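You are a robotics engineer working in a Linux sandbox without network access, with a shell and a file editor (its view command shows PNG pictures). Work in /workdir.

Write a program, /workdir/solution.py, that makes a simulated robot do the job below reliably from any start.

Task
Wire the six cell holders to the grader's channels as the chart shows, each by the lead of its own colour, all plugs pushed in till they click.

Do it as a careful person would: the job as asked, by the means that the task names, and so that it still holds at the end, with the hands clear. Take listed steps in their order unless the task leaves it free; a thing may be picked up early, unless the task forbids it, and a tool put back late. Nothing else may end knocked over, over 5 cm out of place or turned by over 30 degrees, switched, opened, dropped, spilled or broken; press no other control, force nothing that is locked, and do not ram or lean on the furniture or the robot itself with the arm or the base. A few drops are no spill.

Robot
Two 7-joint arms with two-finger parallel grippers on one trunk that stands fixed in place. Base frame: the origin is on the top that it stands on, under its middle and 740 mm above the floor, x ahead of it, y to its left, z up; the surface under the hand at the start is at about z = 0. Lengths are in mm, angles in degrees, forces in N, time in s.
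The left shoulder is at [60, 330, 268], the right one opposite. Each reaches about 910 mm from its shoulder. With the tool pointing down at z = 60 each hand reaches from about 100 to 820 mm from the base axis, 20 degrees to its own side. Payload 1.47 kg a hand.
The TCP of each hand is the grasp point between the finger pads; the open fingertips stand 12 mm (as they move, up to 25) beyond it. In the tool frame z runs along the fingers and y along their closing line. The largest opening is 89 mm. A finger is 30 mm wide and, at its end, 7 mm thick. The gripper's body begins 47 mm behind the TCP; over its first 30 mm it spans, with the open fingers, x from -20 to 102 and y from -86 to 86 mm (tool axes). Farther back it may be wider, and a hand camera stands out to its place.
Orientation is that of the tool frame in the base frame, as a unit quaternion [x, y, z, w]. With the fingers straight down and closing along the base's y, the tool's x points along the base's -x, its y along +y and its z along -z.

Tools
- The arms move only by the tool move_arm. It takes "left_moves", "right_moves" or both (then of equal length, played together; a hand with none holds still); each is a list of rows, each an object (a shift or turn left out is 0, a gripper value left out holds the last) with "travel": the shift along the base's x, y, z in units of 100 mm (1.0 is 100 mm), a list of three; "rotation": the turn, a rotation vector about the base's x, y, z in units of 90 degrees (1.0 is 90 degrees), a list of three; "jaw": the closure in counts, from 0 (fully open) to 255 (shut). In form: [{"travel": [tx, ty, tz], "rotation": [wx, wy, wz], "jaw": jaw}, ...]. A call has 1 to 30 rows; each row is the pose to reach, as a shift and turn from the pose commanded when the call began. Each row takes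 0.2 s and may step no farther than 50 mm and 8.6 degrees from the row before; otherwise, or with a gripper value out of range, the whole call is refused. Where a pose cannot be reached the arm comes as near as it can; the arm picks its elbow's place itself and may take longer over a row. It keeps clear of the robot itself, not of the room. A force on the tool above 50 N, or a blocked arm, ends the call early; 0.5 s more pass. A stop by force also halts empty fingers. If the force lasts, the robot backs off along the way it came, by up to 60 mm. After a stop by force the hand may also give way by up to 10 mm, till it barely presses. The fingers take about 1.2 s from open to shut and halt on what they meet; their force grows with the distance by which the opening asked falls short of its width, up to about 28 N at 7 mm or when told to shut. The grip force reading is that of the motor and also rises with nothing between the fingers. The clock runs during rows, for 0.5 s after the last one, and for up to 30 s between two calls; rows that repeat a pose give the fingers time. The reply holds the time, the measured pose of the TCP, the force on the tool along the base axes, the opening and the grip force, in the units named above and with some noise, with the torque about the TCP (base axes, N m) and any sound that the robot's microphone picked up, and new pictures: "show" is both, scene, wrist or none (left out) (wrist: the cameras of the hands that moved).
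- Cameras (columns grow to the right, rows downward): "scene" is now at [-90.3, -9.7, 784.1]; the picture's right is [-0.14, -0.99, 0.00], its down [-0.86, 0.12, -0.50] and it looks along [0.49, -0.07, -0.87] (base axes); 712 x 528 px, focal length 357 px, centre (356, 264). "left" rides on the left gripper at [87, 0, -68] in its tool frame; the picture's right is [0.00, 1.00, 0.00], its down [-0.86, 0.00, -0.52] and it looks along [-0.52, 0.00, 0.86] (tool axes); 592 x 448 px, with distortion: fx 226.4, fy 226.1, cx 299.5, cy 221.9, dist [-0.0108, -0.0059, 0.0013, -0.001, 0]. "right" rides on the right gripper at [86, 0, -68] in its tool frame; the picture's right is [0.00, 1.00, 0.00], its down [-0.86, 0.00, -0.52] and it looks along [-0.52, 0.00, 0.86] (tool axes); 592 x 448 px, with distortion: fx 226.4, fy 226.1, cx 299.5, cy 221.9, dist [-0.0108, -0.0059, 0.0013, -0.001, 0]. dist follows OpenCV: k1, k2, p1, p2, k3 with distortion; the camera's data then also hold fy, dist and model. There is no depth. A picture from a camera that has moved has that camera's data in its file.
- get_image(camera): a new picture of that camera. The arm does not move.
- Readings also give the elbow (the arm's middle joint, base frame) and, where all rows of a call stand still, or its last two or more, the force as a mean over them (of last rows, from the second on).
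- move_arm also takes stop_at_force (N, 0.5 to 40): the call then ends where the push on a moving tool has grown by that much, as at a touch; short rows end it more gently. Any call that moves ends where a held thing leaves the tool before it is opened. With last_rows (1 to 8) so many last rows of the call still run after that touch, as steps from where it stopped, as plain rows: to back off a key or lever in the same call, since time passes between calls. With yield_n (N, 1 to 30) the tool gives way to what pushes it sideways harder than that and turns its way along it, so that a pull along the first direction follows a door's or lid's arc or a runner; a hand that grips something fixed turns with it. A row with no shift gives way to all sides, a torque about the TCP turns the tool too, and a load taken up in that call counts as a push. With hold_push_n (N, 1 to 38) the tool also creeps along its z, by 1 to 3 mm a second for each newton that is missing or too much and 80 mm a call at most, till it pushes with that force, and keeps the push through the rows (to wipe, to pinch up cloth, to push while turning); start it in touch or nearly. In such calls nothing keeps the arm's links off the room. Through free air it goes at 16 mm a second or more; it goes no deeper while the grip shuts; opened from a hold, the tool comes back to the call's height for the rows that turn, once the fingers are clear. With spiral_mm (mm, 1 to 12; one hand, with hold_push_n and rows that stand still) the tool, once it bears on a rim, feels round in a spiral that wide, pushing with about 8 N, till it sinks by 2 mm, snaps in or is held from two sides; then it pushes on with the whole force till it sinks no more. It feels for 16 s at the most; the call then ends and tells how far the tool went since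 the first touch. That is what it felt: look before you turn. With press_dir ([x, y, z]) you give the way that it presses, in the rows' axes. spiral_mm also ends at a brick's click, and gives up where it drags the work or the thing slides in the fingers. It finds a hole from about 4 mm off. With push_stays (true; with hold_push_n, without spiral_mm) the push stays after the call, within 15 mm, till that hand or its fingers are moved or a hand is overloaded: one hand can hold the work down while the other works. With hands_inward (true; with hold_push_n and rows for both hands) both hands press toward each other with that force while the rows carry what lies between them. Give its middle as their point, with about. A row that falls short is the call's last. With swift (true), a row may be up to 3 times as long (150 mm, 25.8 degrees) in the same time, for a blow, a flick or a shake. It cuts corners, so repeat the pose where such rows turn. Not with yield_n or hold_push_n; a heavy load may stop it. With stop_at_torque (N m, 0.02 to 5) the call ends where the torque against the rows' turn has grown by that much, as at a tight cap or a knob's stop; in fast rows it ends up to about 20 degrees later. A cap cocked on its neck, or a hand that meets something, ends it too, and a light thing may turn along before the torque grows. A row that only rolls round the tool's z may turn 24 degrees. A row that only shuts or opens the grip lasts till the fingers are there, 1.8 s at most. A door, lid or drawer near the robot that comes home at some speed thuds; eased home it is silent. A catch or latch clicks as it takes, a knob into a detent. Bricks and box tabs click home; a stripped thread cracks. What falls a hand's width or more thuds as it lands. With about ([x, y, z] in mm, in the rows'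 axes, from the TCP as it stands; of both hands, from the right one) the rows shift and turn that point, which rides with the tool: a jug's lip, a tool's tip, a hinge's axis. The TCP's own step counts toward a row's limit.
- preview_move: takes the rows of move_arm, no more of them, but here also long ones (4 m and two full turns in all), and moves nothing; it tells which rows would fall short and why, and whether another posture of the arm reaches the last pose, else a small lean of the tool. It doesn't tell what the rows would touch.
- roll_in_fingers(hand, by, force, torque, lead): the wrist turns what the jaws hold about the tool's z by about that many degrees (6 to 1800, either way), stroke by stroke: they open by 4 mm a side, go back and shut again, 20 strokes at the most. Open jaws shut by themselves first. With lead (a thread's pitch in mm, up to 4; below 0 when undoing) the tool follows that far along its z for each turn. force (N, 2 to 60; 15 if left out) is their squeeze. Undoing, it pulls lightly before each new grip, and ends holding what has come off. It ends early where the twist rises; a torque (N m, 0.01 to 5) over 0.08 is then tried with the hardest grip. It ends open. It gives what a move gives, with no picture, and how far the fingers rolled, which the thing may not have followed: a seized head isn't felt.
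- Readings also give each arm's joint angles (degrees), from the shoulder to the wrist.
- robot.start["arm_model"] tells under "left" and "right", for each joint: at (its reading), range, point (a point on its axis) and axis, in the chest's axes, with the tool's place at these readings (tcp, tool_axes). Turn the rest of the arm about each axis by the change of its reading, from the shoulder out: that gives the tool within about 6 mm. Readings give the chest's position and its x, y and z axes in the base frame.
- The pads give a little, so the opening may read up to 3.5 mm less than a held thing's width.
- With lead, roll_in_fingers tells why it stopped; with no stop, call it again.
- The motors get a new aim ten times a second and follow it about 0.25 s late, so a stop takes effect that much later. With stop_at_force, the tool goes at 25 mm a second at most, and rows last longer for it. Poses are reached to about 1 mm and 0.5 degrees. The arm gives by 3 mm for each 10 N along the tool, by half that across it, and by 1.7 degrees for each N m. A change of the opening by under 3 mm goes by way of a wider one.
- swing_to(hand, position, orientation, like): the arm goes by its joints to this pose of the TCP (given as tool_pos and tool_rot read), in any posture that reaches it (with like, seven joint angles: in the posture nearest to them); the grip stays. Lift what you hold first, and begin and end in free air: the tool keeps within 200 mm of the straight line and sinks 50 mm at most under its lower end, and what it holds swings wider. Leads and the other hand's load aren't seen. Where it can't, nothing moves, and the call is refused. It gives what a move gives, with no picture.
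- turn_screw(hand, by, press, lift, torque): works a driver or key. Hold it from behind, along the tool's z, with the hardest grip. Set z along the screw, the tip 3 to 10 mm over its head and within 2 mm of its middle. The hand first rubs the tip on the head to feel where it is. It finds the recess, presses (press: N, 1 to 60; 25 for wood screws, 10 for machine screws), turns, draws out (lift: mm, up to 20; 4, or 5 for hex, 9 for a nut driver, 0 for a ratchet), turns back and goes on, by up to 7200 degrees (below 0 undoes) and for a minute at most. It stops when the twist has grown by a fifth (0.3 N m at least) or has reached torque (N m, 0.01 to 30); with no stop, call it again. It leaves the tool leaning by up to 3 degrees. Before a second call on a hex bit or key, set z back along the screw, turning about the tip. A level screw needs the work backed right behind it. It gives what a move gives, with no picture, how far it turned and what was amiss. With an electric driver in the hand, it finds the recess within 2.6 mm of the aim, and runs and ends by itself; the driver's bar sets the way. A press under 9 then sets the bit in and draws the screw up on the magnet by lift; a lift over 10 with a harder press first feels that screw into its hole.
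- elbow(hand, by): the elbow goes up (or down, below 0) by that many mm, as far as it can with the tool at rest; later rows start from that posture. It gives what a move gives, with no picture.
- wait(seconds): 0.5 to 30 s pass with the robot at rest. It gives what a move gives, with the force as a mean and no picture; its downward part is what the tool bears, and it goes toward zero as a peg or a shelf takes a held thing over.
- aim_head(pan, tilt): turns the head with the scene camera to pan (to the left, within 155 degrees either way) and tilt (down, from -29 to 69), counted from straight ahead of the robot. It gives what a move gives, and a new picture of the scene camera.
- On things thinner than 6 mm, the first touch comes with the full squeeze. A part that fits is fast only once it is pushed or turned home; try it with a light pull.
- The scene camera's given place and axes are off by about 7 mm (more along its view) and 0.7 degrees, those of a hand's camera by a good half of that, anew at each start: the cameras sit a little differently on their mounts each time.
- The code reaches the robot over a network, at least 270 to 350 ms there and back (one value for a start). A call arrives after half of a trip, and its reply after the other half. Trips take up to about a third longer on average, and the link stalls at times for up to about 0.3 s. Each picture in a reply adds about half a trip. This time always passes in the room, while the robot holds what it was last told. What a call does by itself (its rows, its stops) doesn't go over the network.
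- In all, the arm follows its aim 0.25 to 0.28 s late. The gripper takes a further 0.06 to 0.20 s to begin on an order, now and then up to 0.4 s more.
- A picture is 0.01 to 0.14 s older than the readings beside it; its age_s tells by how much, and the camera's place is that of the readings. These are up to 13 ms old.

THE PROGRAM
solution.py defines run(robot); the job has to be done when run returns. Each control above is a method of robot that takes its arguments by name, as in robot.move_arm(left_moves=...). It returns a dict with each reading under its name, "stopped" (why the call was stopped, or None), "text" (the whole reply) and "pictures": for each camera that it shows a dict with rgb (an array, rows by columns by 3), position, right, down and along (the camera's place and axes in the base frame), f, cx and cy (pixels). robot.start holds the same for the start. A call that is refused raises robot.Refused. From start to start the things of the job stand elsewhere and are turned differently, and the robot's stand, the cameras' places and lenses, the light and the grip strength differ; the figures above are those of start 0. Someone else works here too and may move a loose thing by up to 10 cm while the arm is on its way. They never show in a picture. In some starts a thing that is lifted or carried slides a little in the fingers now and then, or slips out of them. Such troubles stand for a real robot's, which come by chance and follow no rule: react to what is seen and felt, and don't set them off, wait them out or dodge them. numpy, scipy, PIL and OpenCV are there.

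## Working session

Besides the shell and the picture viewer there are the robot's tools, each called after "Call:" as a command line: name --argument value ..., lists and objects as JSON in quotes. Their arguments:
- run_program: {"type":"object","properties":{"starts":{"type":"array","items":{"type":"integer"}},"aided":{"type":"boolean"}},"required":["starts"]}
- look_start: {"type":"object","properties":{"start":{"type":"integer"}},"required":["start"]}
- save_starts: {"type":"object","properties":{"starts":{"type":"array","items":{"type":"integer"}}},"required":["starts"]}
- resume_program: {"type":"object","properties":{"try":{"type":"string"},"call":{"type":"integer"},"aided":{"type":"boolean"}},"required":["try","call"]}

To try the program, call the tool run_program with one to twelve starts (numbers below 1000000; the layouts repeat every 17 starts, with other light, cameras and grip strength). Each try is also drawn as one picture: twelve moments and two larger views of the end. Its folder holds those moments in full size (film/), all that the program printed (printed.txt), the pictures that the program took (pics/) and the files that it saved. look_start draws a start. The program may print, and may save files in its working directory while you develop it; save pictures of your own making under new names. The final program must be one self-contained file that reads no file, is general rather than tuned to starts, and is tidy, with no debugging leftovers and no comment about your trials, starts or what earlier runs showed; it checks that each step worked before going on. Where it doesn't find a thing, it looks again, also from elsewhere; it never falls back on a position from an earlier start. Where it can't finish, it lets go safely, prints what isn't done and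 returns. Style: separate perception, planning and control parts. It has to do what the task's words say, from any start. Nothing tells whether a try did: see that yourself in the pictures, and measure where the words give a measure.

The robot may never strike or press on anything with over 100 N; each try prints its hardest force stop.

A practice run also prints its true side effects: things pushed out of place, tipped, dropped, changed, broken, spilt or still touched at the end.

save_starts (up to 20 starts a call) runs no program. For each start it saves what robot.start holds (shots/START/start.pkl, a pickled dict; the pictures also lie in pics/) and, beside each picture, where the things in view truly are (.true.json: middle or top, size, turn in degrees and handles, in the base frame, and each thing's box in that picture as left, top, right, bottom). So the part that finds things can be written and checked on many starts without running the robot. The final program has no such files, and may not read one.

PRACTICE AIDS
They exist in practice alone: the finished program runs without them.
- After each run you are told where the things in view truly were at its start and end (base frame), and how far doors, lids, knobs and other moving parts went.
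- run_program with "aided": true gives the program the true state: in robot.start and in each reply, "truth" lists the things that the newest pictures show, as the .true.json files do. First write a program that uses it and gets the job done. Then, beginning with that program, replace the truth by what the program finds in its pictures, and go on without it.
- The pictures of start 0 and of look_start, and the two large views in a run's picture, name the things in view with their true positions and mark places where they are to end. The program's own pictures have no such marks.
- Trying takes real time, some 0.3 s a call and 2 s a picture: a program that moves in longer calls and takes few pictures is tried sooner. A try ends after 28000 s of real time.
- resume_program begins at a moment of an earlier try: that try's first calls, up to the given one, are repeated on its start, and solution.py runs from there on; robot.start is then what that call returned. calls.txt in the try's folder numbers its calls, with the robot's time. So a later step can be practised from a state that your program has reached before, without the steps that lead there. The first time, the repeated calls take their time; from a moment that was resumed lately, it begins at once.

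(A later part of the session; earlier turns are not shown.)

```bash
cd /workdir && ls && wc -l src/*.py && cat src/a_model.py src/b_perception.py
```

```text
dev
pics
runs
shots
solution.py
src
start0
tmp
  155 src/a_model.py
  274 src/b_perception.py
  223 src/c_plugs.py
  222 src/d_planning.py
  119 src/e_control.py
  270 src/f_job.py
 1263 total
"""Wire six cell holders to the channels of a cell grader, as its chart shows.

The parts: what is known of the things and the hands, perception, planning, control, the job.
Lengths are in mm, angles in degrees, forces in N; places are in the base frame unless named
otherwise.
"""
from dataclasses import dataclass, field
from functools import cache, cached_property
from itertools import product

import cv2
import numpy as np
from scipy.optimize import least_squares, linear_sum_assignment
from scipy.spatial.transform import Rotation

# ======================================================================================
# The things and the hands
# ======================================================================================

UP = np.array([0.0, 0.0, 1.0])

# The colour of each lead as a multiple of the bench top's (red, green, blue).
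TINTS = {
    "red": (1.33, 0.52, 0.60),
    "yellow": (1.58, 1.45, 0.57),
    "green": (0.57, 1.12, 0.88),
    "blue": (0.55, 0.87, 1.85),
    "purple": (0.86, 0.58, 1.62),
    "white": (1.60, 1.68, 2.10),
}
COLOURS = tuple(TINTS)

# The rail's frame: origin in the middle of its row of sockets, x into them, y left, z up.
SOCKET_HEIGHT = 36.0
SOCKET_Y = np.array([318, 249, 180, 107.5, 64.5, 21.5, -21.5, -64.5, -107.5, -180, -249, -318])
HOLDERS = (0, 1, 2, 9, 10, 11)
CHANNELS = (3, 4, 5, 6, 7, 8)
RAIL_BOXES = (
    ((0, -138, -36), (105, 138, 45)),  # grader
    ((-1, -348, -36), (102, 348, 21)),  # holders
    ((-3, -382, -36), (110, 382, -30)),  # base plate
    ((110, -200, -36), (260, 200, 320)),  # chart and its stand
)
CHART_FOOT = np.array([155.0, 0.0, 49.0])
CHART_LEAN = 21.0

FULL_OPENING = 89.0
FINGERS_DOWN = np.diag([-1.0, 1.0, -1.0])


def turn(axis, degrees):
    return Rotation.from_euler(axis, degrees, degrees=True).as_matrix()


def wrapped(degrees):
    return (degrees + 180.0) % 360.0 - 180.0


def direction(heading):
    return turn("z", heading)[:, 0]


def corners(low, high):
    return np.array(list(product(*zip(low, high))), float)


def ring(x, radius, count=12):
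    angles = np.linspace(0, 2 * np.pi, count, endpoint=False)
    return np.c_[np.full(count, x), radius * np.cos(angles), radius * np.sin(angles)]


# A plug's frame: origin in the middle of its square body, x toward the pin.
BODY_HALF = np.array([14.0, 6.5, 6.5])
PIN_TIP, BOOT_END = 24.0, -24.0
PLUG_TOP = corners((-13.0, -5.7, 6.5), (13.0, 5.7, 6.5))[::2]
PLUG_BODY = np.concatenate([corners(-half, half) for half in BODY_HALF - 1.2 * (1 - np.eye(3))])
PLUG_BOOT = np.r_[ring(-14.0, 4.5), ring(BOOT_END, 3.0)]
PLUG_ROOM = corners((-15, -8, -7.5), (15, 8, 8))
PLUG_TAIL = np.r_[ring(BOOT_END, 1.8), ring(-32.0, 1.8)]


@dataclass(frozen=True)
class Frame:
    origin: np.ndarray
    axes: np.ndarray

    def to_base(self, points):
        return self.origin + np.asarray(points, float) @ self.axes.T

    def to_local(self, points):
        return (np.asarray(points, float) - self.origin) @ self.axes

    def carrying(self, inner):
        return Frame(self.to_base(inner.origin), self.axes @ inner.axes)

    def holding(self, outer):
        return Frame(self.to_local(outer.origin), self.axes.T @ outer.axes)

    @property
    def heading(self):
        return float(np.degrees(np.arctan2(self.axes[1, 0], self.axes[0, 0])))


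def level_frame(origin, heading):
    return Frame(np.asarray(origin, float), turn("z", heading))


@dataclass
class Rail:
    """The grader and the holders on their base plate."""

    frame: Frame
    holder_colours: dict
    offsets: np.ndarray = field(default_factory=lambda: np.zeros((len(SOCKET_Y), 3)))

    def socket(self, index):
        place = np.array([0.0, SOCKET_Y[index], 0.0]) + self.offsets[index]
        return Frame(self.frame.to_base(place), self.frame.axes)

    def seated_plug(self, index):
        return Frame(self.socket(index).to_base([-BODY_HALF[0], 0, 0]), self.frame.axes)

    @property
    def bench_z(self):
        return self.frame.origin[2] - SOCKET_HEIGHT

    def solids(self):
        return [self.frame.to_base(corners(*box)) for box in RAIL_BOXES]


def fingertip_depth(opening):
    """How far the fingertips stand beyond the TCP; the fingers swing on links."""
    return 24.6 - (opening / 2 - 7.0) ** 2 / 110.0


def hand_parts(opening):
    """The corners of the hand's convex parts in the tool frame."""
    pad, tip = opening / 2, fingertip_depth(opening)
    link = min(pad + 52, 86.0)
    finger = [
        corners((-15, pad, tip - 10), (15, pad + 7, tip)),
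        corners((-15, pad, tip - 43), (15, pad + 14, tip - 10)),
        np.r_[corners((-17, pad, tip - 50), (17, pad + 16, tip - 40)),
              corners((-15, 10, -56), (15, 30, -54))],
        np.r_[corners((-9, pad + 5, tip - 52), (9, pad + 15, tip - 42)),
              corners((-9, link - 12, -52 - pad / 2), (9, link, -38 - pad / 2))],
    ]
    return finger + [part * [1, -1, 1] for part in finger] + [
        np.r_[corners((-21, -54, -49), (21, 54, -47)), corners((-38, -54, -150), (38, 54, -110))],
        corners((-58, -17, -123), (-33, 17, -80)),
    ]


CAMERA_HOUSING = corners((73, -17, -102), (112, 17, -62))


# ======================================================================================
# Perception
# ======================================================================================


def ramp(values, low, high):
    return np.clip((values - low) / (high - low), 0.0, 1.0)


def plane_grid(origin, across, down, size, step):
    """Rows by columns of points on a plane."""
    columns, rows = np.meshgrid(np.arange(0, size[0] + step / 2, step),
                                np.arange(0, size[1] + step / 2, step))
    return origin + columns[..., None] * np.asarray(across) + rows[..., None] * np.asarray(down)


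class View:
    """A picture with its camera, and what each pixel's colour tells."""

    def __init__(self, picture, mount=None, solids=()):
        """mount corrects the camera's place (mm) and turn (degrees); solids hide the bench."""
        self.picture = picture
        self.rgb = picture["rgb"]
        self.solids = solids
        given = np.array([picture["right"], picture["down"], picture["along"]], float).T
        self.frame = Frame(np.array(picture["position"], float),
                           Rotation.from_matrix(given).as_matrix())
        if mount is not None:
            twist = Rotation.from_rotvec(mount[3:], degrees=True).as_matrix()
            self.frame = self.frame.carrying(Frame(mount[:3], twist))
        self.focal = np.array([picture["f"], picture.get("fy", picture["f"])])
        self.centre = np.array([picture["cx"], picture["cy"]])
        self.distortion = np.array(picture.get("dist", np.zeros(5)), float)

    def project(self, points):
        """Pixels of points; those far outside the field of view land well off the picture."""
        local = self.frame.to_local(points)
        flat = local[..., :2] / np.maximum(local[..., 2:], 1.0)
        x, y = flat[..., 0], flat[..., 1]
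        squared = np.minimum(x * x + y * y, 3.0)
        k1, k2, p1, p2, k3 = self.distortion
        gain = 1 + squared * (k1 + squared * (k2 + squared * k3))
        xc, yc = np.clip(x, -2, 2), np.clip(y, -2, 2)
        bent = np.stack([x * gain + 2 * p1 * xc * yc + p2 * (squared + 2 * xc * xc),
                         y * gain + p1 * (squared + 2 * yc * yc) + 2 * p2 * xc * yc], -1)
        return bent * self.focal + self.centre

    def pixels_per_mm(self, point):
        return self.focal[0] / max(self.frame.to_local(point)[2], 1.0)

    def sample(self, image, points):
        """The image's values at the points, 0 off the picture."""
        points = np.asarray(points, float)
        pixels = np.clip(self.project(points).reshape(-1, 2), -9, 9999).astype(np.float32)
        count, width = len(pixels), 1024
        pixels = np.pad(pixels, ((0, -count % width), (0, 0))).reshape(-1, width, 2)
        values = cv2.remap(image, pixels, None, cv2.INTER_LINEAR)
        return values.reshape((-1,) + image.shape[2:])[:count].reshape(
            points.shape[:-1] + image.shape[2:])

    @cached_property
    def open(self):
        """1 where no known solid stands in the way."""
        mask = np.ones(self.rgb.shape[:2], np.uint8)
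        for solid in self.solids:
            points = edge_points(solid)
            points = points[self.frame.to_local(points)[:, 2] > 5]
            if len(points) > 2:
                pixels = np.clip(self.project(points), -5000, 5000).round().astype(np.int32)
                cv2.fillConvexPoly(mask, cv2.convexHull(pixels), 0)
        return cv2.erode(mask, np.ones((3, 3))).astype(np.float32)

    @cached_property
    def brightness(self):
        return self.rgb.max(2).astype(np.float32)

    @cached_property
    def relative(self):
        """The picture as a multiple of the bench top's colour."""
        bench = plane_grid([440, 380, 0], [0, -1, 0], [-1, 0, 0], (800, 320), 5)
        rgb = self.rgb.astype(np.float32)
        seen = self.sample(rgb, bench)[self.sample(self.open, bench) > 0.99]
        if len(seen) < 100:
            seen = rgb[self.open > 0]
        return rgb / np.maximum(np.median(seen, 0), 1).astype(np.float32)

    @cached_property
    def colours(self):
        """For each lead colour, how much of each pixel it fills (0 to 1)."""
        relative = self.relative
        level = relative.mean(2)
        tints = np.array([TINTS[name] for name in COLOURS[:-1]], np.float32)
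        hues = tints - tints.mean(1, keepdims=True)
        lengths = np.linalg.norm(hues, axis=1)
        along = (relative - level[..., None]) @ (hues / lengths[:, None]).T
        nearest = along.argmax(2)
        maps = {}
        for i, name in enumerate(COLOURS[:-1]):
            amount = along[..., i] / lengths[i]
            purity = amount * (tints[i].mean() + 0.1) / (level + 0.1)
            maps[name] = np.minimum(ramp(purity, 0.32, 0.72), ramp(amount, 0.12, 0.40)) * (nearest == i)
        maps["white"] = ramp((relative / np.float32(TINTS["white"])).min(2), 0.55, 0.80)
        return {name: image.astype(np.float32) for name, image in maps.items()}

    @cached_property
    def any_colour(self):
        return np.max(list(self.colours.values()), 0)

    @cached_property
    def dark(self):
        """How much of each pixel is black plastic."""
        return (ramp(self.relative.max(2), 0.85, 0.50) * (1 - self.any_colour)).astype(np.float32)


def edge_points(solid, steps=5):
    """Points on the lines between all corners of a convex solid."""
    first, second = np.triu_indices(len(solid), 1)
    shares = np.linspace(0, 1, steps)[:, None, None]
    return (solid[first] * (1 - shares) + solid[second] * shares).reshape(-1, 3)


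# ---- the rail and the chart ----------------------------------------------------------


def find_rail(view):
    """The rail by the coloured patches that its holders' lids and fronts make, or None."""
    step, patch, patch_middle = 4.0, (15, 35), 33.0
    shifts = np.round(-SOCKET_Y[list(HOLDERS)] / step).astype(int)
    best = (0.0,)
    for heading in np.arange(-40, 41, 2.0):
        around = level_frame([500, 0, SOCKET_HEIGHT + 21], heading)
        grid = around.to_base(plane_grid([300, 700, 0], [0, -1, 0], [-1, 0, 0], (1400, 600), step))
        lids = np.array([cv2.blur(view.sample(view.colours[name], grid), patch)
                         for name in COLOURS])
        slots = np.array([np.roll(lids, -shift, 2) for shift in shifts])
        score = slots.max(0).sum(0) + slots.max(1).sum(0)
        row, column = np.unravel_index(score.argmax(), score.shape)
        if score[row, column] > best[0]:
            best = (score[row, column], heading, grid[row, column], slots[:, :, row, column])
    if len(best) == 1:
        return None
    _, heading, middle, fills = best
    slots, names = linear_sum_assignment(-fills)
    if np.sort(fills[slots, names])[0] < 0.3:
        return None
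    origin = np.r_[(middle - patch_middle * direction(heading))[:2], SOCKET_HEIGHT]
    return Rail(level_frame(origin, heading),
                {HOLDERS[slot]: COLOURS[name] for slot, name in zip(slots, names)})


def read_chart(view, rail):
    """The colours of the chart's rows from the top down, or None."""
    step, swatch = 2.0, (21, 9)
    down = -turn("y", CHART_LEAN) @ UP
    top = CHART_FOOT - 300 * down + [0, 200, 0]
    grid = rail.frame.to_base(plane_grid(top, [0, -1, 0], down, (400, 330), step))
    places = {}
    for name in COLOURS[:-1]:
        fill = cv2.blur(view.sample(view.colours[name], grid), swatch)
        fill = cv2.GaussianBlur(fill, (0, 0), 2)
        if fill.max() < 0.6:
            return None
        places[name] = np.array(np.unravel_index(fill.argmax(), fill.shape), float)
    order = sorted(places, key=lambda name: places[name][0])
    spots = np.array([places[name] for name in order])
    gaps = np.diff(spots[:, 0])
    rows = np.r_[0, np.cumsum(np.round(gaps / np.median(gaps)))].astype(int)
    slope, start = np.polyfit(rows, spots, 1)
    if len(set(rows)) < 5 or rows[-1] > 5 or np.abs(spots - start - np.outer(rows, slope)).max() > 4:
        return None
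    if rows[-1] == 5:
        white_row = min(set(range(6)) - set(rows))
    else:
        grey = view.sample(view.brightness, grid)
        white_row = max((-1, 5), key=lambda row: empty_box_match(grey, start + row * slope))
    return [name for _, name in sorted(zip(np.r_[rows, white_row], order + ["white"]))]


def empty_box_match(grey, middle):
    """How well an outlined, blank swatch shows near a place of the flattened chart."""
    box = np.ones((19, 35), np.float32)
    cv2.rectangle(box, (3, 2), (31, 16), 0, 1)
    patch = cv2.getRectSubPix(grey, (43, 25), (float(middle[1]), float(middle[0])))
    return cv2.matchTemplate(patch, cv2.GaussianBlur(box, (0, 0), 1), cv2.TM_CCOEFF_NORMED).max()


# ---- sockets, and the hand cameras' true places ---------------------------------------


def snap_rail(view, rail):
    """Shift and turn a roughly known rail onto the dark discs of the grader's sockets."""
    discs = np.c_[np.zeros(6), SOCKET_Y[list(CHANNELS)], np.zeros(6)][:, None]
    inside, outside = discs + ring(0, 7.0, 8), discs + ring(0, 13.0, 8)
    shifts = np.array(list(product(np.arange(-30, 31, 2.0), np.arange(-26, 27, 2.0), [0.0])))
    best = (0.0, None)
    for twist in np.arange(-4, 4.1, 1.0):
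        frame = level_frame(rail.frame.origin, rail.frame.heading + twist)
        dark, light = (view.sample(view.brightness, frame.to_base(part + shifts[:, None, None]))
                       for part in (inside, outside))
        score = (light.min(2) / (dark.max(2) + light.min(2) + 1) - 0.5).clip(0).mean(1)
        if score.max() > best[0]:
            best = (score.max(), Frame(frame.to_base(shifts[score.argmax()]), frame.axes))
    return Rail(best[1], rail.holder_colours) if best[0] > 0.08 else None


def sight_socket(view, rail, index, reach):
    """The pixel of a socket's middle, looked for within reach of where it should be, or None."""
    step = 0.25
    radius = 10.0 if index in CHANNELS else 3.3
    half = round((radius + 3) / step)
    span = half + round(reach / step)
    socket = rail.socket(index)
    grid = socket.to_base(plane_grid([0, span * step, span * step], [0, -1, 0], [0, 0, -1],
                                     (2 * span * step,) * 2, step))
    rim = socket.to_base(ring(0, radius + 4))
    if view.sample(view.open, rim).min() < 0.99 or view.pixels_per_mm(socket.origin) * radius < 2.2:
        return None
    axis = np.arange(-half, half + 1) * step
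    disc = ramp(np.hypot(*np.meshgrid(axis, axis)), radius - step, radius + step)
    disc = cv2.GaussianBlur(disc.astype(np.float32), (0, 0), 0.5 / step)
    score = cv2.matchTemplate(view.sample(view.brightness, grid), disc, cv2.TM_CCOEFF_NORMED)
    row, column = np.unravel_index(score.argmax(), score.shape)
    if score.max() < 0.85 or min(row, column) == 0 or max(row, column) == len(score) - 1:
        return None
    offset = (fine_peak(score, (row, column)) + half - span) * step
    return view.project(socket.to_base([0, -offset[0], -offset[1]]))


def calibrate(shots, rail):
    """Fit the rail and the hand cameras' mounts to the sockets that the shots show.

    shots holds (side, picture, solids). Returns the rail, the mounts by side and the number of
    sightings by side that agree with the fit.
    """
    sides = sorted({side for side, _, _ in shots})
    count = len(SOCKET_Y)
    rough = rail.frame

    def unpack(values):
        frame = level_frame(rough.origin + values[:3], rough.heading + values[3])
        offsets = values[4:4 + 3 * count].reshape(count, 3)
        return (Rail(frame, rail.holder_colours, offsets),
                dict(zip(sides, values[4 + 3 * count:].reshape(-1, 6))))

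    spread = np.r_[50, 50, 20, 10, np.full(3 * count, 0.5), [6, 6, 6, 1, 1, 1] * len(sides)]
    values = np.zeros(len(spread))
    for reach in (11.0, 5.0, 2.5):
        fitted, mounts = unpack(values)
        sightings = []
        for side, picture, solids in shots:
            view = View(picture, mounts[side], solids)
            seen = {i: sight_socket(view, fitted, i, reach)
                    for i in (CHANNELS if reach > 5 else range(count))}
            seen = {i: pixel for i, pixel in seen.items() if pixel is not None}
            if seen:
                sightings.append((side, picture, list(seen), np.array(list(seen.values()))))
        if not sightings:
            return rail, mounts, dict.fromkeys(sides, 0)

        def misses(trial):
            fitted, mounts = unpack(trial)
            places = np.array([fitted.socket(i).origin for i in range(count)])
            return [View(picture, mounts[side]).project(places[seen]) - pixels
                    for side, picture, seen, pixels in sightings]

        values = least_squares(
            lambda trial: np.r_[np.concatenate(misses(trial)).ravel() / 0.25, trial / spread],
            values, loss="soft_l1", x_scale=spread, max_nfev=40).x
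    agreeing = dict.fromkeys(sides, 0)
    for (side, *_), miss in zip(sightings, misses(values)):
        agreeing[side] += int((np.linalg.norm(miss, axis=1) < 0.8).sum())
    return *unpack(values), agreeing
```

```bash
cd /workdir && cat src/c_plugs.py
```

```text
# ---- plugs ---------------------------------------------------------------------------

# Edges that cross a held plug's picture: a point of each in the plug's frame, and the way along
# the plug in which the picture gets brighter there.
HELD_EDGES_FROM_BEHIND = ((14.7, 4.2, 6.0, 1), (14.7, 0.7, 6.0, 1), (-12.8, 1.0, 4.4, 1),
                          (-22.5, 0.7, 1.9, -1), (-11.7, 4.8, -6.0, -1))
HELD_EDGES_FROM_AHEAD = ((-13.0, 4.8, 6.0, -1), (-12.8, 0.7, 6.0, 1), (-23.0, 0.7, 2.9, -1),
                         (13.3, 4.5, -6.0, 1))


@dataclass
class Plug:
    """A plug as one view shows it; body and boot tell how clearly those parts show (-1 to 1)."""

    colour: str
    frame: Frame
    body: float
    boot: float
    score: float

    @property
    def clear(self):
        return self.body > 0.35 and self.boot > -0.1 and self.body + self.boot > 0.75


class PlugMatcher:
    """Compares a piece of a picture with how a plug of one colour would look there."""

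    def __init__(self, view, colour, middle, reach):
        self.view, self.colour = view, colour
        around = view.project(middle + corners((-36, -36, -8), (36, 36, 8)))
        scale = view.pixels_per_mm(middle)
        centre = view.project(middle)
        half = np.minimum(np.abs(around - centre).max(0), 45 * scale)
        self.corner = np.floor(centre - half).astype(int)
        self.size = np.ceil(2 * half).astype(int) + 2
        self.margin = int(np.ceil(reach * scale)) + 1
        own, unhidden = self._cut(view.colours[colour]), self._cut(view.open)
        other, dark = self._cut(view.any_colour) - own, self._cut(view.dark)
        self.gains = {"top": (2 * own + other - 1) * unhidden, "sides": own * unhidden,
                      "boot": (2 * dark + other - 1) * unhidden, "tail": own * unhidden}

    def _cut(self, image):
        shift = np.float32(np.c_[np.eye(2), self.margin - self.corner])
        return cv2.warpAffine(image, shift, tuple(map(int, self.size + 2 * self.margin)))

    def _silhouette(self, points):
        pixels = (self.view.project(points) - self.corner + 0.5) * 4 - 0.5
        mask = np.zeros(self.size[::-1] * 4, np.uint8)
        cv2.fillConvexPoly(mask, cv2.convexHull((pixels * 16).round().astype(np.int32)), 255,
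                           shift=4)
        return cv2.resize(mask, tuple(map(int, self.size)),
                          interpolation=cv2.INTER_AREA).astype(np.float32) / 255

    def parts(self, frame):
        """The pixels that each part of a plug at this frame would fill."""
        top, body, boot, tail = (self._silhouette(frame.to_base(part))
                                 for part in (PLUG_TOP, PLUG_BODY, PLUG_BOOT, PLUG_TAIL))
        if frame.to_local(self.view.frame.origin)[0] > -BODY_HALF[0]:
            boot = boot * (1 - body)
        else:
            top, body = top * (1 - boot), body * (1 - boot)
        return {"top": top, "sides": np.maximum(body - top, 0), "boot": boot,
                "tail": tail * (1 - np.maximum(body, boot))}

    def responses(self, frame):
        """For each part, its pixels' summed gain at every shift in the picture, and its area."""
        return {name: (cv2.matchTemplate(self.gains[name], mask, cv2.TM_CCORR), mask.sum() + 0.01)
                for name, mask in self.parts(frame).items()}

    def best_shift(self, frame):
        """The plug at its best shift in the picture, and that shift in pixels."""
        responses = self.responses(frame)
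        weights = {"top": 1.0, "sides": 1.0, "boot": 2.0, "tail": 1.0}
        total = sum(weights[name] * gain for name, (gain, _) in responses.items())
        peak = np.unravel_index(total.argmax(), total.shape)
        body, boot = (responses[name][0][peak] / responses[name][1] for name in ("top", "boot"))
        plug = Plug(self.colour, frame, float(body), float(boot), float(total[peak]))
        return plug, fine_peak(total, peak) - self.margin


def fine_peak(score, peak):
    """A peak's column and row to a fraction of a step."""
    padded = np.pad(score, 1, mode="reflect")
    row, column = peak[0] + 1, peak[1] + 1
    return np.array(peak[::-1]) + [
        (a - c) / min(2 * (a - 2 * b + c), -1e-9)
        for a, b, c in (padded[row, column - 1:column + 2], padded[row - 1:row + 2, column])]


def shifted(view, frame, pixels, ways):
    """The frame moved along the given ways so that its picture moves by so many pixels."""
    slopes = view.project(frame.origin + ways) - view.project(frame.origin)
    return Frame(frame.origin + np.linalg.lstsq(slopes.T, pixels, rcond=None)[0] @ ways, frame.axes)


def fit_plug(view, colour, middle, headings, reach):
    """The plug that best explains the picture, lying level within reach of middle."""
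    for _ in range(2):
        matcher = PlugMatcher(view, colour, middle, reach)
        plug, pixels = max((matcher.best_shift(level_frame(middle, heading))
                            for heading in headings), key=lambda fit: fit[0].score)
        plug.frame = shifted(view, plug.frame, pixels, np.eye(3)[:2])
        middle, headings, reach = plug.frame.origin, plug.frame.heading + np.arange(-12, 13, 3), 3
    return plug


def find_plugs(view, rail):
    """The loose plugs that show clearly in front of the rail."""
    step, far = 1.5, rail.frame.origin[0] + 5
    grid = plane_grid([far, 600, rail.bench_z + 10], [0, -1, 0], [-1, 0, 0], (1250, far - 60), step)
    unhidden = view.sample(view.open, grid) > 0.99
    plugs = []
    for colour in COLOURS:
        filled = ((view.sample(view.colours[colour], grid) > 0.5) & unhidden).astype(np.uint8)
        thickness = cv2.distanceTransform(filled, cv2.DIST_L2, 5) * step
        for _ in range(8):
            cell = np.unravel_index(thickness.argmax(), thickness.shape)
            if thickness[cell] < 4.0:
                break
            if thickness[cell] > 20:
                _, blobs = cv2.connectedComponents(filled)
                thickness[blobs == blobs[cell]] = 0
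                continue
            middle = np.r_[grid[cell][:2], rail.bench_z + BODY_HALF[2]]
            plug = fit_plug(view, colour, middle, np.arange(0, 360, 15), 11)
            thickness[np.linalg.norm(grid - grid[cell], axis=2) < 9] = 0
            if plug.clear:
                local = np.abs(plug.frame.to_local(grid))
                thickness[(local[..., 0] < 22) & (local[..., 1] < 11)] = 0
                plugs.append(plug)
    return best_pairs(plugs)


def best_pairs(plugs):
    """At most the two clearest plugs of each colour, none of them twice."""
    kept = []
    for plug in sorted(plugs, key=lambda plug: -plug.body - plug.boot):
        mates = [other for other in kept if other.colour == plug.colour]
        if len(mates) < 2 and not any(
                np.all(np.abs(mate.frame.to_local(plug.frame.origin)[:2]) < (24, 9))
                for mate in mates):
            kept.append(plug)
    return kept


def find_plug_again(view, plug):
    """The same plug in a nearer view, or None if it is no longer there."""
    seen = fit_plug(view, plug.colour, plug.frame.origin, np.arange(0, 360, 15), 10)
    return seen if seen.clear else None


def find_held_plug(view, expected):
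    """By how much the plug between the fingers has risen and tipped nose down there, or None.

    The fingers shade the plug, so it is found by its edges and not by its colour.
    """
    from_behind = expected.to_local(view.frame.origin)[0] < 0
    edges = np.array(HELD_EDGES_FROM_BEHIND if from_behind else HELD_EDGES_FROM_AHEAD)
    probes = np.array([[[[x + step * bright, y * flank, z] for step in (0.9, -0.9)]
                        for flank in (1, -1)] for x, y, z, bright in edges])
    rises, tips = np.arange(-10, 8.1, 0.25), np.arange(-45, 45.1, 1.0)
    tipped = np.array([probes @ turn("y", tip).T for tip in tips])
    points = expected.to_base(tipped[:, None] + np.outer(rises, UP)[:, None, None, None])
    shades = view.sample(view.rgb.astype(np.float32), points)
    contrast = (shades[..., 0, :] - shades[..., 1, :]).mean(-2).max(-1).clip(0)
    score = np.sqrt(contrast + 6).sum(-1) - 0.2 * np.abs(rises) - 0.06 * np.abs(tips)[:, None]
    tip, rise = np.unravel_index(score.argmax(), score.shape)
    log("edges", contrast[tip, rise].round())
    if np.sort(contrast[tip, rise])[-3] < 15:
        return None
    return rises[rise], tips[tip]


def socket_gap(view, rail, index, colour):
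    """How far the plug in a socket stands out from its home, or None if none shows there."""
    home = rail.seated_plug(index)
    matcher = PlugMatcher(view, colour, home.origin, 0)
    gaps = np.arange(-3, 10.1, 0.5)
    fits = [matcher.responses(Frame(home.to_base([-gap, 0, 0]), home.axes)) for gap in gaps]
    body, boot = (np.array([fit[name][0][1].max() / fit[name][1] for fit in fits])
                  for name in ("top", "boot"))
    best = (body + boot).argmax()
    return gaps[best] if Plug(colour, home, body[best], boot[best], 0).clear else None


def socket_shows(view, rail, index):
    return view.sample(view.open, rail.seated_plug(index).to_base(PLUG_BOOT)).min() > 0.99


# ---- cables in the way ---------------------------------------------------------------


def strangers(view, plug):
    """How much of each pixel other things than this plug and its own tail fill."""
    own = np.zeros(view.rgb.shape[:2], np.uint8)
    for part in (PLUG_ROOM, corners((-45, -5, -5), (26, 5, 4))):
        pixels = view.project(plug.frame.to_base(part)).round().astype(np.int32)
        cv2.fillConvexPoly(own, cv2.convexHull(pixels), 1)
    colours = view.colours
    others = np.max([colours[name] for name in COLOURS if name not in (plug.colour, "white")], 0)
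    return np.where(own > 0, others, view.any_colour) * view.open


def cables_near(view, plug):
    """Whether a cable lies where the fingers come down, and whether one lies on the plug."""
    image = strangers(view, plug)

    def length(along, sideways, height):
        points = np.array(list(product(along, sideways, [height])))
        return (view.sample(image, plug.frame.to_base(points)) > 0.5).sum() / len(sideways)

    beside = max(length(range(-25, 12), np.arange(9, 23) * sign, -4.5) for sign in (1, -1)) > 0.6
    on_top = length(range(-22, 12), range(-4, 5), 6.5) > 1.5
    return beside or on_top, on_top


def crowding(view, frame, colour):
    """How much of the room that a plug and the fingers need other leads take up (0 to 1)."""
    zone = frame.to_base(plane_grid([28, 28, -4], [0, -1, 0], [-1, 0, 0], (56, 66), 2.0))
    taken = view.sample(view.any_colour, zone) - 0.7 * view.sample(view.colours[colour], zone)
    return (taken + 0.1 * (1 - view.sample(view.open, zone))).mean()
```

```bash
cd /workdir && cat src/d_planning.py src/e_control.py
```

```text
# ======================================================================================
# Planning
# ======================================================================================

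SIDES = {"left": 1, "right": -1}
CAMERA_IN_TOOL = np.array([87.0, 0.0, -68.0])
REACH = (190.0, 700.0)  # from the shoulder, seen from above
CRUISE_HEIGHT = 130.0
CARRY_HEIGHT = 84.0
HOVER = 50.0
ROLLS = (0, 7, -7, 12, -12, 16, -16, 19, -19, 22, -22, 25, -25, 28, -28, 32, -32)
GRIP_BEHIND_MIDDLE = 6.5
STAGING_DISTANCE = 85.0
DEEPEST_SOUND_HOLD = 24.0  # of the plug's axis beyond the TCP; the pads end there


def tool_pose(position, yaw=0.0, pitch=0.0, roll=0.0):
    """With all angles 0 the fingers point down and the camera looks ahead."""
    lean = Rotation.from_euler("ZYX", [yaw, -pitch, roll], degrees=True).as_matrix()
    return Frame(np.asarray(position, float), lean @ FINGERS_DOWN)


def tool_angles(pose, side):
    """Yaw, pitch and roll; the yaw is counted the way that this arm's wrist can turn."""
    yaw, tilt, roll = Rotation.from_matrix(pose.axes @ FINGERS_DOWN).as_euler("ZYX", degrees=True)
    middle = 115.0 * SIDES[side]
    return np.array([middle + wrapped(yaw - middle), -tilt, roll])


def viewpoint(camera, yaw=0.0, pitch=0.0):
    """The tool pose that puts the hand's camera at a place."""
    axes = tool_pose(camera, yaw, pitch).axes
    return Frame(np.asarray(camera, float) - axes @ CAMERA_IN_TOOL, axes)


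def moved(pose, shift):
    return Frame(pose.origin + shift, pose.axes)


def at_height(pose, height):
    return Frame(np.r_[pose.origin[:2], height], pose.axes)


def parking_pose(side):
    return tool_pose([290, 470 * SIDES[side], 320], 25 * SIDES[side])


def calibration_poses(rail, side):
    """Views of the sockets from several sides; the first allows for a roughly known rail."""
    sign = SIDES[side]
    views = (((-190, 0, 165), 0, 10), ((-135, 40, 110), 0, 0), ((-180, 90, 85), 0, 28),
             ((-110, -75, 150), 55, 0), ((-120, 40, 165), 25, -14), ((-135, 240, 110), 0, 5))
    return [viewpoint(rail.frame.to_base(np.multiply(camera, [1, sign, 1])),
                      rail.frame.heading + sign * yaw, pitch) for camera, yaw, pitch in views]


def overview_pose(rail, side, y):
    y = SIDES[side] * np.clip(SIDES[side] * y, -150, 330)
    return viewpoint([rail.frame.origin[0] - 205, y, 330], pitch=-7)


def inspection_pose(rail, indices):
    middle = np.mean([rail.socket(index).origin for index in indices], 0)
    return viewpoint(middle + rail.frame.axes @ [-105, 0, 160], rail.frame.heading)


def pose_for(plug_frame, hold):
    """The tool pose that brings a plug, held so in the tool frame, to a frame."""
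    axes = plug_frame.axes @ hold.axes.T
    return Frame(plug_frame.origin - axes @ hold.origin, axes)


def level_hold_axes(hold):
    """The axes of a held plug in the tool frame, were it square to the fingers."""
    return FINGERS_DOWN @ turn("z", 180 * (hold.axes[0, 0] > 0))


@dataclass
class Grasp:
    side: str
    pose: Frame
    hold: Frame
    opening: float
    roll: float
    backward: bool

    @property
    def cost(self):
        return 2.0 * abs(self.roll) + 15.0 * self.backward


@dataclass
class Task:
    plug: Plug
    grasp: Grasp
    socket: int
    direct: bool  # False where this hand can only pass the plug on to the other one
    cost: float


@dataclass
class Obstacles:
    seated: list
    loose: list


class Planner:
    """Chooses grasps and sockets that the arms can reach without touching anything else."""

    def __init__(self, rail, shoulders):
        self.rail, self.shoulders = rail, shoulders

    def distance(self, point):
        """How far a point lies in front of the sockets."""
        return -self.rail.frame.to_local(point)[0]

    def stretch(self, side, pose):
        return np.linalg.norm((pose.to_base([0, 0, -240]) - self.shoulders[side])[:2])

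    def reaches(self, side, pose):
        yaw = SIDES[side] * tool_angles(pose, side)[0]
        return REACH[0] < self.stretch(side, pose) < REACH[1] and -25 < yaw < 270

    def clearance(self, pose, opening, plugs):
        """The least distance from the hand to the rail and to the plugs at the given frames."""
        points = pose.to_base(hand_points(round(opening)))
        boxes = [(self.rail.frame, *box) for box in RAIL_BOXES]
        boxes += [(frame, (BOOT_END, -6.5, -6.5), (PIN_TIP - 4, 6.5, 6.5)) for frame in plugs
                  if np.linalg.norm(frame.origin - pose.origin) < 110]
        return min(np.linalg.norm(np.maximum(np.maximum(low - local, local - high), 0), axis=1).min()
                   for frame, low, high in boxes for local in [frame.to_local(points)])

    def grasp_at(self, side, plug, backward, roll, opening, tip_gap):
        """The fingers astride the plug's body, their tips so far above the bench."""
        rolled = plug.frame.axes @ turn("x", roll)
        raised = BODY_HALF[2] * (np.cos(np.radians(roll)) + abs(np.sin(np.radians(roll))) - 1)
        frame = Frame(plug.frame.origin + 0.8 * raised * UP, rolled)
        pose = Frame(frame.to_base([-GRIP_BEHIND_MIDDLE, 0, 0]),
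                     rolled @ turn("z", 180 * backward) @ FINGERS_DOWN)
        lowest = pose.to_base(hand_points(round(opening)))[:, 2].min()
        pose = moved(pose, rolled[:, 2] * (self.rail.bench_z + tip_gap - lowest) / rolled[2, 2])
        return Grasp(side, pose, pose.holding(frame), opening, roll, backward)

    def grasp(self, side, plug, backward, obstacles, cable_near=False):
        """The most upright grasp that has room, or None. The tips keep above a cable nearby."""
        ways = [(0, 28.0)] * (not cable_near) + [(roll, 20.0) for roll in ROLLS]
        for roll, opening in ways:
            tip_gap = 0.0 if abs(roll) > 10 else 4.4 if cable_near else 1.8
            grasp = self.grasp_at(side, plug, backward, roll, opening, tip_gap)
            fixed = obstacles.seated + obstacles.loose
            if self.reaches(side, grasp.pose) and all(
                    self.clearance(moved(grasp.pose, rise * UP), opening, fixed) > 1.5
                    for rise in (0, 15, 30)):
                return grasp
        return None

    def tasks(self, plug, sockets, obstacles):
        """The ways to bring a plug to one of its sockets. Plugs near the rail come cheapest."""
        for side, backward in product(SIDES, (False, True)):
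            grasp = self.grasp(side, plug, backward, obstacles)
            for socket in sockets if grasp else ():
                pose = pose_for(self.rail.seated_plug(socket), grasp.hold)
                swing = abs(tool_angles(pose, side)[0] - tool_angles(grasp.pose, side)[0])
                stretch = max(self.stretch(side, pose), self.stretch(side, grasp.pose))
                direct = self.reaches(side, pose)
                cost = (self.distance(plug.frame.origin) + 0.3 * grasp.cost
                        + 0.3 * max(stretch - 600, 0) + 100 * (not direct)
                        + 100 * self.buried(plug, socket, obstacles.loose)
                        + 30 * self.crosses(plug, socket, sockets) - 60 * (len(sockets) == 1))
                if swing < 200:
                    yield Task(plug, grasp, socket, direct, cost)

    def buried(self, plug, socket, others):
        """On how many of the other plugs this one's cable is likely to come down."""
        socket = self.rail.socket(socket)
        course = [socket.origin, socket.to_base([-100, 0, 0]), plug.frame.to_base([-170, 0, 0])]
        points = np.concatenate([np.linspace(*ends, 40) for ends in zip(course, course[1:])])
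        return sum(ramp(np.linalg.norm((points - other.origin)[:, :2], axis=1).min(), 35, 10)
                   for other in others)

    def crosses(self, plug, socket, sockets):
        """Whether the lead's other end would have to pass under this one."""
        toward_pin = self.rail.frame.axes[:, 1] @ plug.frame.axes[:, 0]
        return any((SOCKET_Y[socket] - SOCKET_Y[other]) * toward_pin > 0 for other in sockets)

    def staging_frame(self, socket):
        return moved(self.rail.socket(socket), -STAGING_DISTANCE * self.rail.frame.axes[:, 0])

    def insertion_pose(self, side, socket, hold, obstacles):
        """The tool's pose with the plug home, or None if the plug sits too badly for that.

        A slightly tipped plug straightens itself in the socket; only the rest is made up for.
        """
        level = level_hold_axes(hold)
        tip = Rotation.from_matrix(level.T @ hold.axes).as_rotvec(degrees=True)[1]
        axes = level @ turn("y", tip - np.clip(tip, -6, 4))
        straightened = Frame(hold.to_base([PIN_TIP, 0, 0]) - PIN_TIP * axes[:, 0], axes)
        pose = pose_for(self.rail.seated_plug(socket), straightened)
        fits = abs(tip) < 25 and hold.origin[2] < DEEPEST_SOUND_HOLD + 1.5
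        return pose if fits and self.clearance(pose, 13, obstacles.seated) > 0.5 else None

    def resting_place(self, sides, hold, near, obstacles, crowding):
        """A frame on the bench, as near as may be to a point, where a held plug has room and
        the hands of these sides can get at it."""
        places = []
        for distance, y in product(np.arange(60, 261, 10.0), np.arange(-400, 401, 10.0)):
            origin = self.rail.frame.to_base([-distance, y, BODY_HALF[2] - SOCKET_HEIGHT])
            frame = Frame(origin, self.rail.frame.axes)
            places.append((np.linalg.norm((origin - near)[:2]) + 1500 * crowding(frame), frame))
        for _, frame in sorted(places, key=lambda place: place[0]):
            pose = pose_for(frame, hold)
            if (all(REACH[0] + 20 < self.stretch(side, pose) < REACH[1] - 30 for side in sides)
                    and self.clearance(pose, 28, obstacles.seated + obstacles.loose) > 5):
                return frame
        return None


@cache
def hand_points(opening):
    return np.concatenate([edge_points(part, 7) for part in hand_parts(opening) + [CAMERA_HOUSING]])


# ======================================================================================
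# Control
# ======================================================================================


class Rig:
    """The robot, its newest readings and the sounds heard so far."""

    def __init__(self, robot):
        self.robot = robot
        self.readings = dict(robot.start)
        self.sounds = []

    def call(self, control, **arguments):
        reply = getattr(self.robot, control)(**arguments)
        self.readings.update(reply)
        if reply.get("heard"):
            self.sounds.append(str(reply["heard"]))
        return reply

    def shoulder(self, side):
        start = self.robot.start
        chest = Frame(np.array(start["chest position"]), np.array(start["chest axes"]).T)
        return chest.to_base(start["arm_model"][side]["point"][0])


class Hand:
    """One arm with its gripper and camera. Moves are reckoned from the measured pose."""

    def __init__(self, rig, side):
        self.rig, self.side = rig, side
        self.mount = np.zeros(6)

    def reading(self, name):
        return self.rig.readings[f"{self.side}_{name}"]

    @property
    def pose(self):
        return Frame(np.array(self.reading("tool_pos"), float),
                     Rotation.from_quat(self.reading("tool_rot")).as_matrix())

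    @property
    def opening(self):
        return float(self.reading("width"))

    def solids(self):
        return [self.pose.to_base(part) for part in hand_parts(self.opening)]

    def send(self, rows, **options):
        return self.rig.call("move_arm", **{f"{self.side}_moves": rows}, **options)

    def row(self, start, pose, opening):
        twist = Rotation.from_matrix(pose.axes @ start.axes.T).as_rotvec(degrees=True)
        row = {"travel": ((pose.origin - start.origin) / 100).tolist(),
               "rotation": (twist / 90).tolist()}
        if opening is not None:
            row["jaw"] = jaw_counts(opening)
        return row

    def steps(self, poses, stride):
        """Poses along straight lines through the given ones, each within a row of the last."""
        states = [np.r_[pose.origin, tool_angles(pose, self.side)] for pose in (self.pose, *poses)]
        for start, end in zip(states, states[1:]):
            change = end - start
            count = int(max(np.linalg.norm(change[:3]) / stride, np.abs(change[3:]).sum() / 7.5)) + 1
            for state in np.linspace(start, end, count + 1)[1:]:
                yield tool_pose(state[:3], *state[3:])

    def move(self, *poses, opening=None, stride=40.0, show="none", **options):
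        """Go through the poses; the reply of the last call tells whether something stopped it."""
        steps = list(self.steps(poses, stride)) + [poses[-1]] * (show != "none")
        for batch in np.array_split(np.arange(len(steps)), len(steps) // 23 + 1):
            start = self.pose
            reply = self.send([self.row(start, steps[i], opening) for i in batch],
                              show=show if batch[-1] == len(steps) - 1 else "none", **options)
            if reply["stopped"]:
                break
        return reply

    def miss(self, pose):
        """The distance to a pose, counting a degree as a millimetre."""
        twist = Rotation.from_matrix(pose.axes @ self.pose.axes.T).magnitude()
        return max(np.linalg.norm(pose.origin - self.pose.origin), np.degrees(twist))

    def settle(self, pose, tolerance):
        """Correct what the last move left over; tells whether the pose was reached."""
        for _ in range(2):
            if self.miss(pose) < tolerance:
                return True
            self.move(pose, stride=15.0)
        return self.miss(pose) < 2 * tolerance + 1

    def travel(self, pose, height=CRUISE_HEIGHT, **options):
        """Go to a pose, keeping at least at this height on the way across."""
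        if self.pose.origin[2] < height - 20 and options.get("opening") is not None:
            self.move(at_height(self.pose, height), stride=30)
        rise = [at_height(self.pose, height)] if self.pose.origin[2] < height - 3 else []
        over = [at_height(pose, height)] if pose.origin[2] < height - 3 else []
        return self.move(*rise, *over, pose, **options)

    def picture_from(self, pose, **options):
        reply = self.travel(pose, show="wrist", **options)
        return reply["pictures"].get(self.side) or self.picture()

    def picture(self):
        return self.send([{}], show="wrist")["pictures"][self.side]

    def set_fingers(self, opening):
        self.send([{"jaw": jaw_counts(opening)}])

    def push(self, way, force, **options):
        """Press along a way with a force, feeling for a hole if the options ask for it."""
        return self.send([{}] * 15, hold_push_n=force, press_dir=way.tolist(), **options)


def jaw_counts(opening):
    return int(round(255 * (1 - opening / FULL_OPENING)))
```

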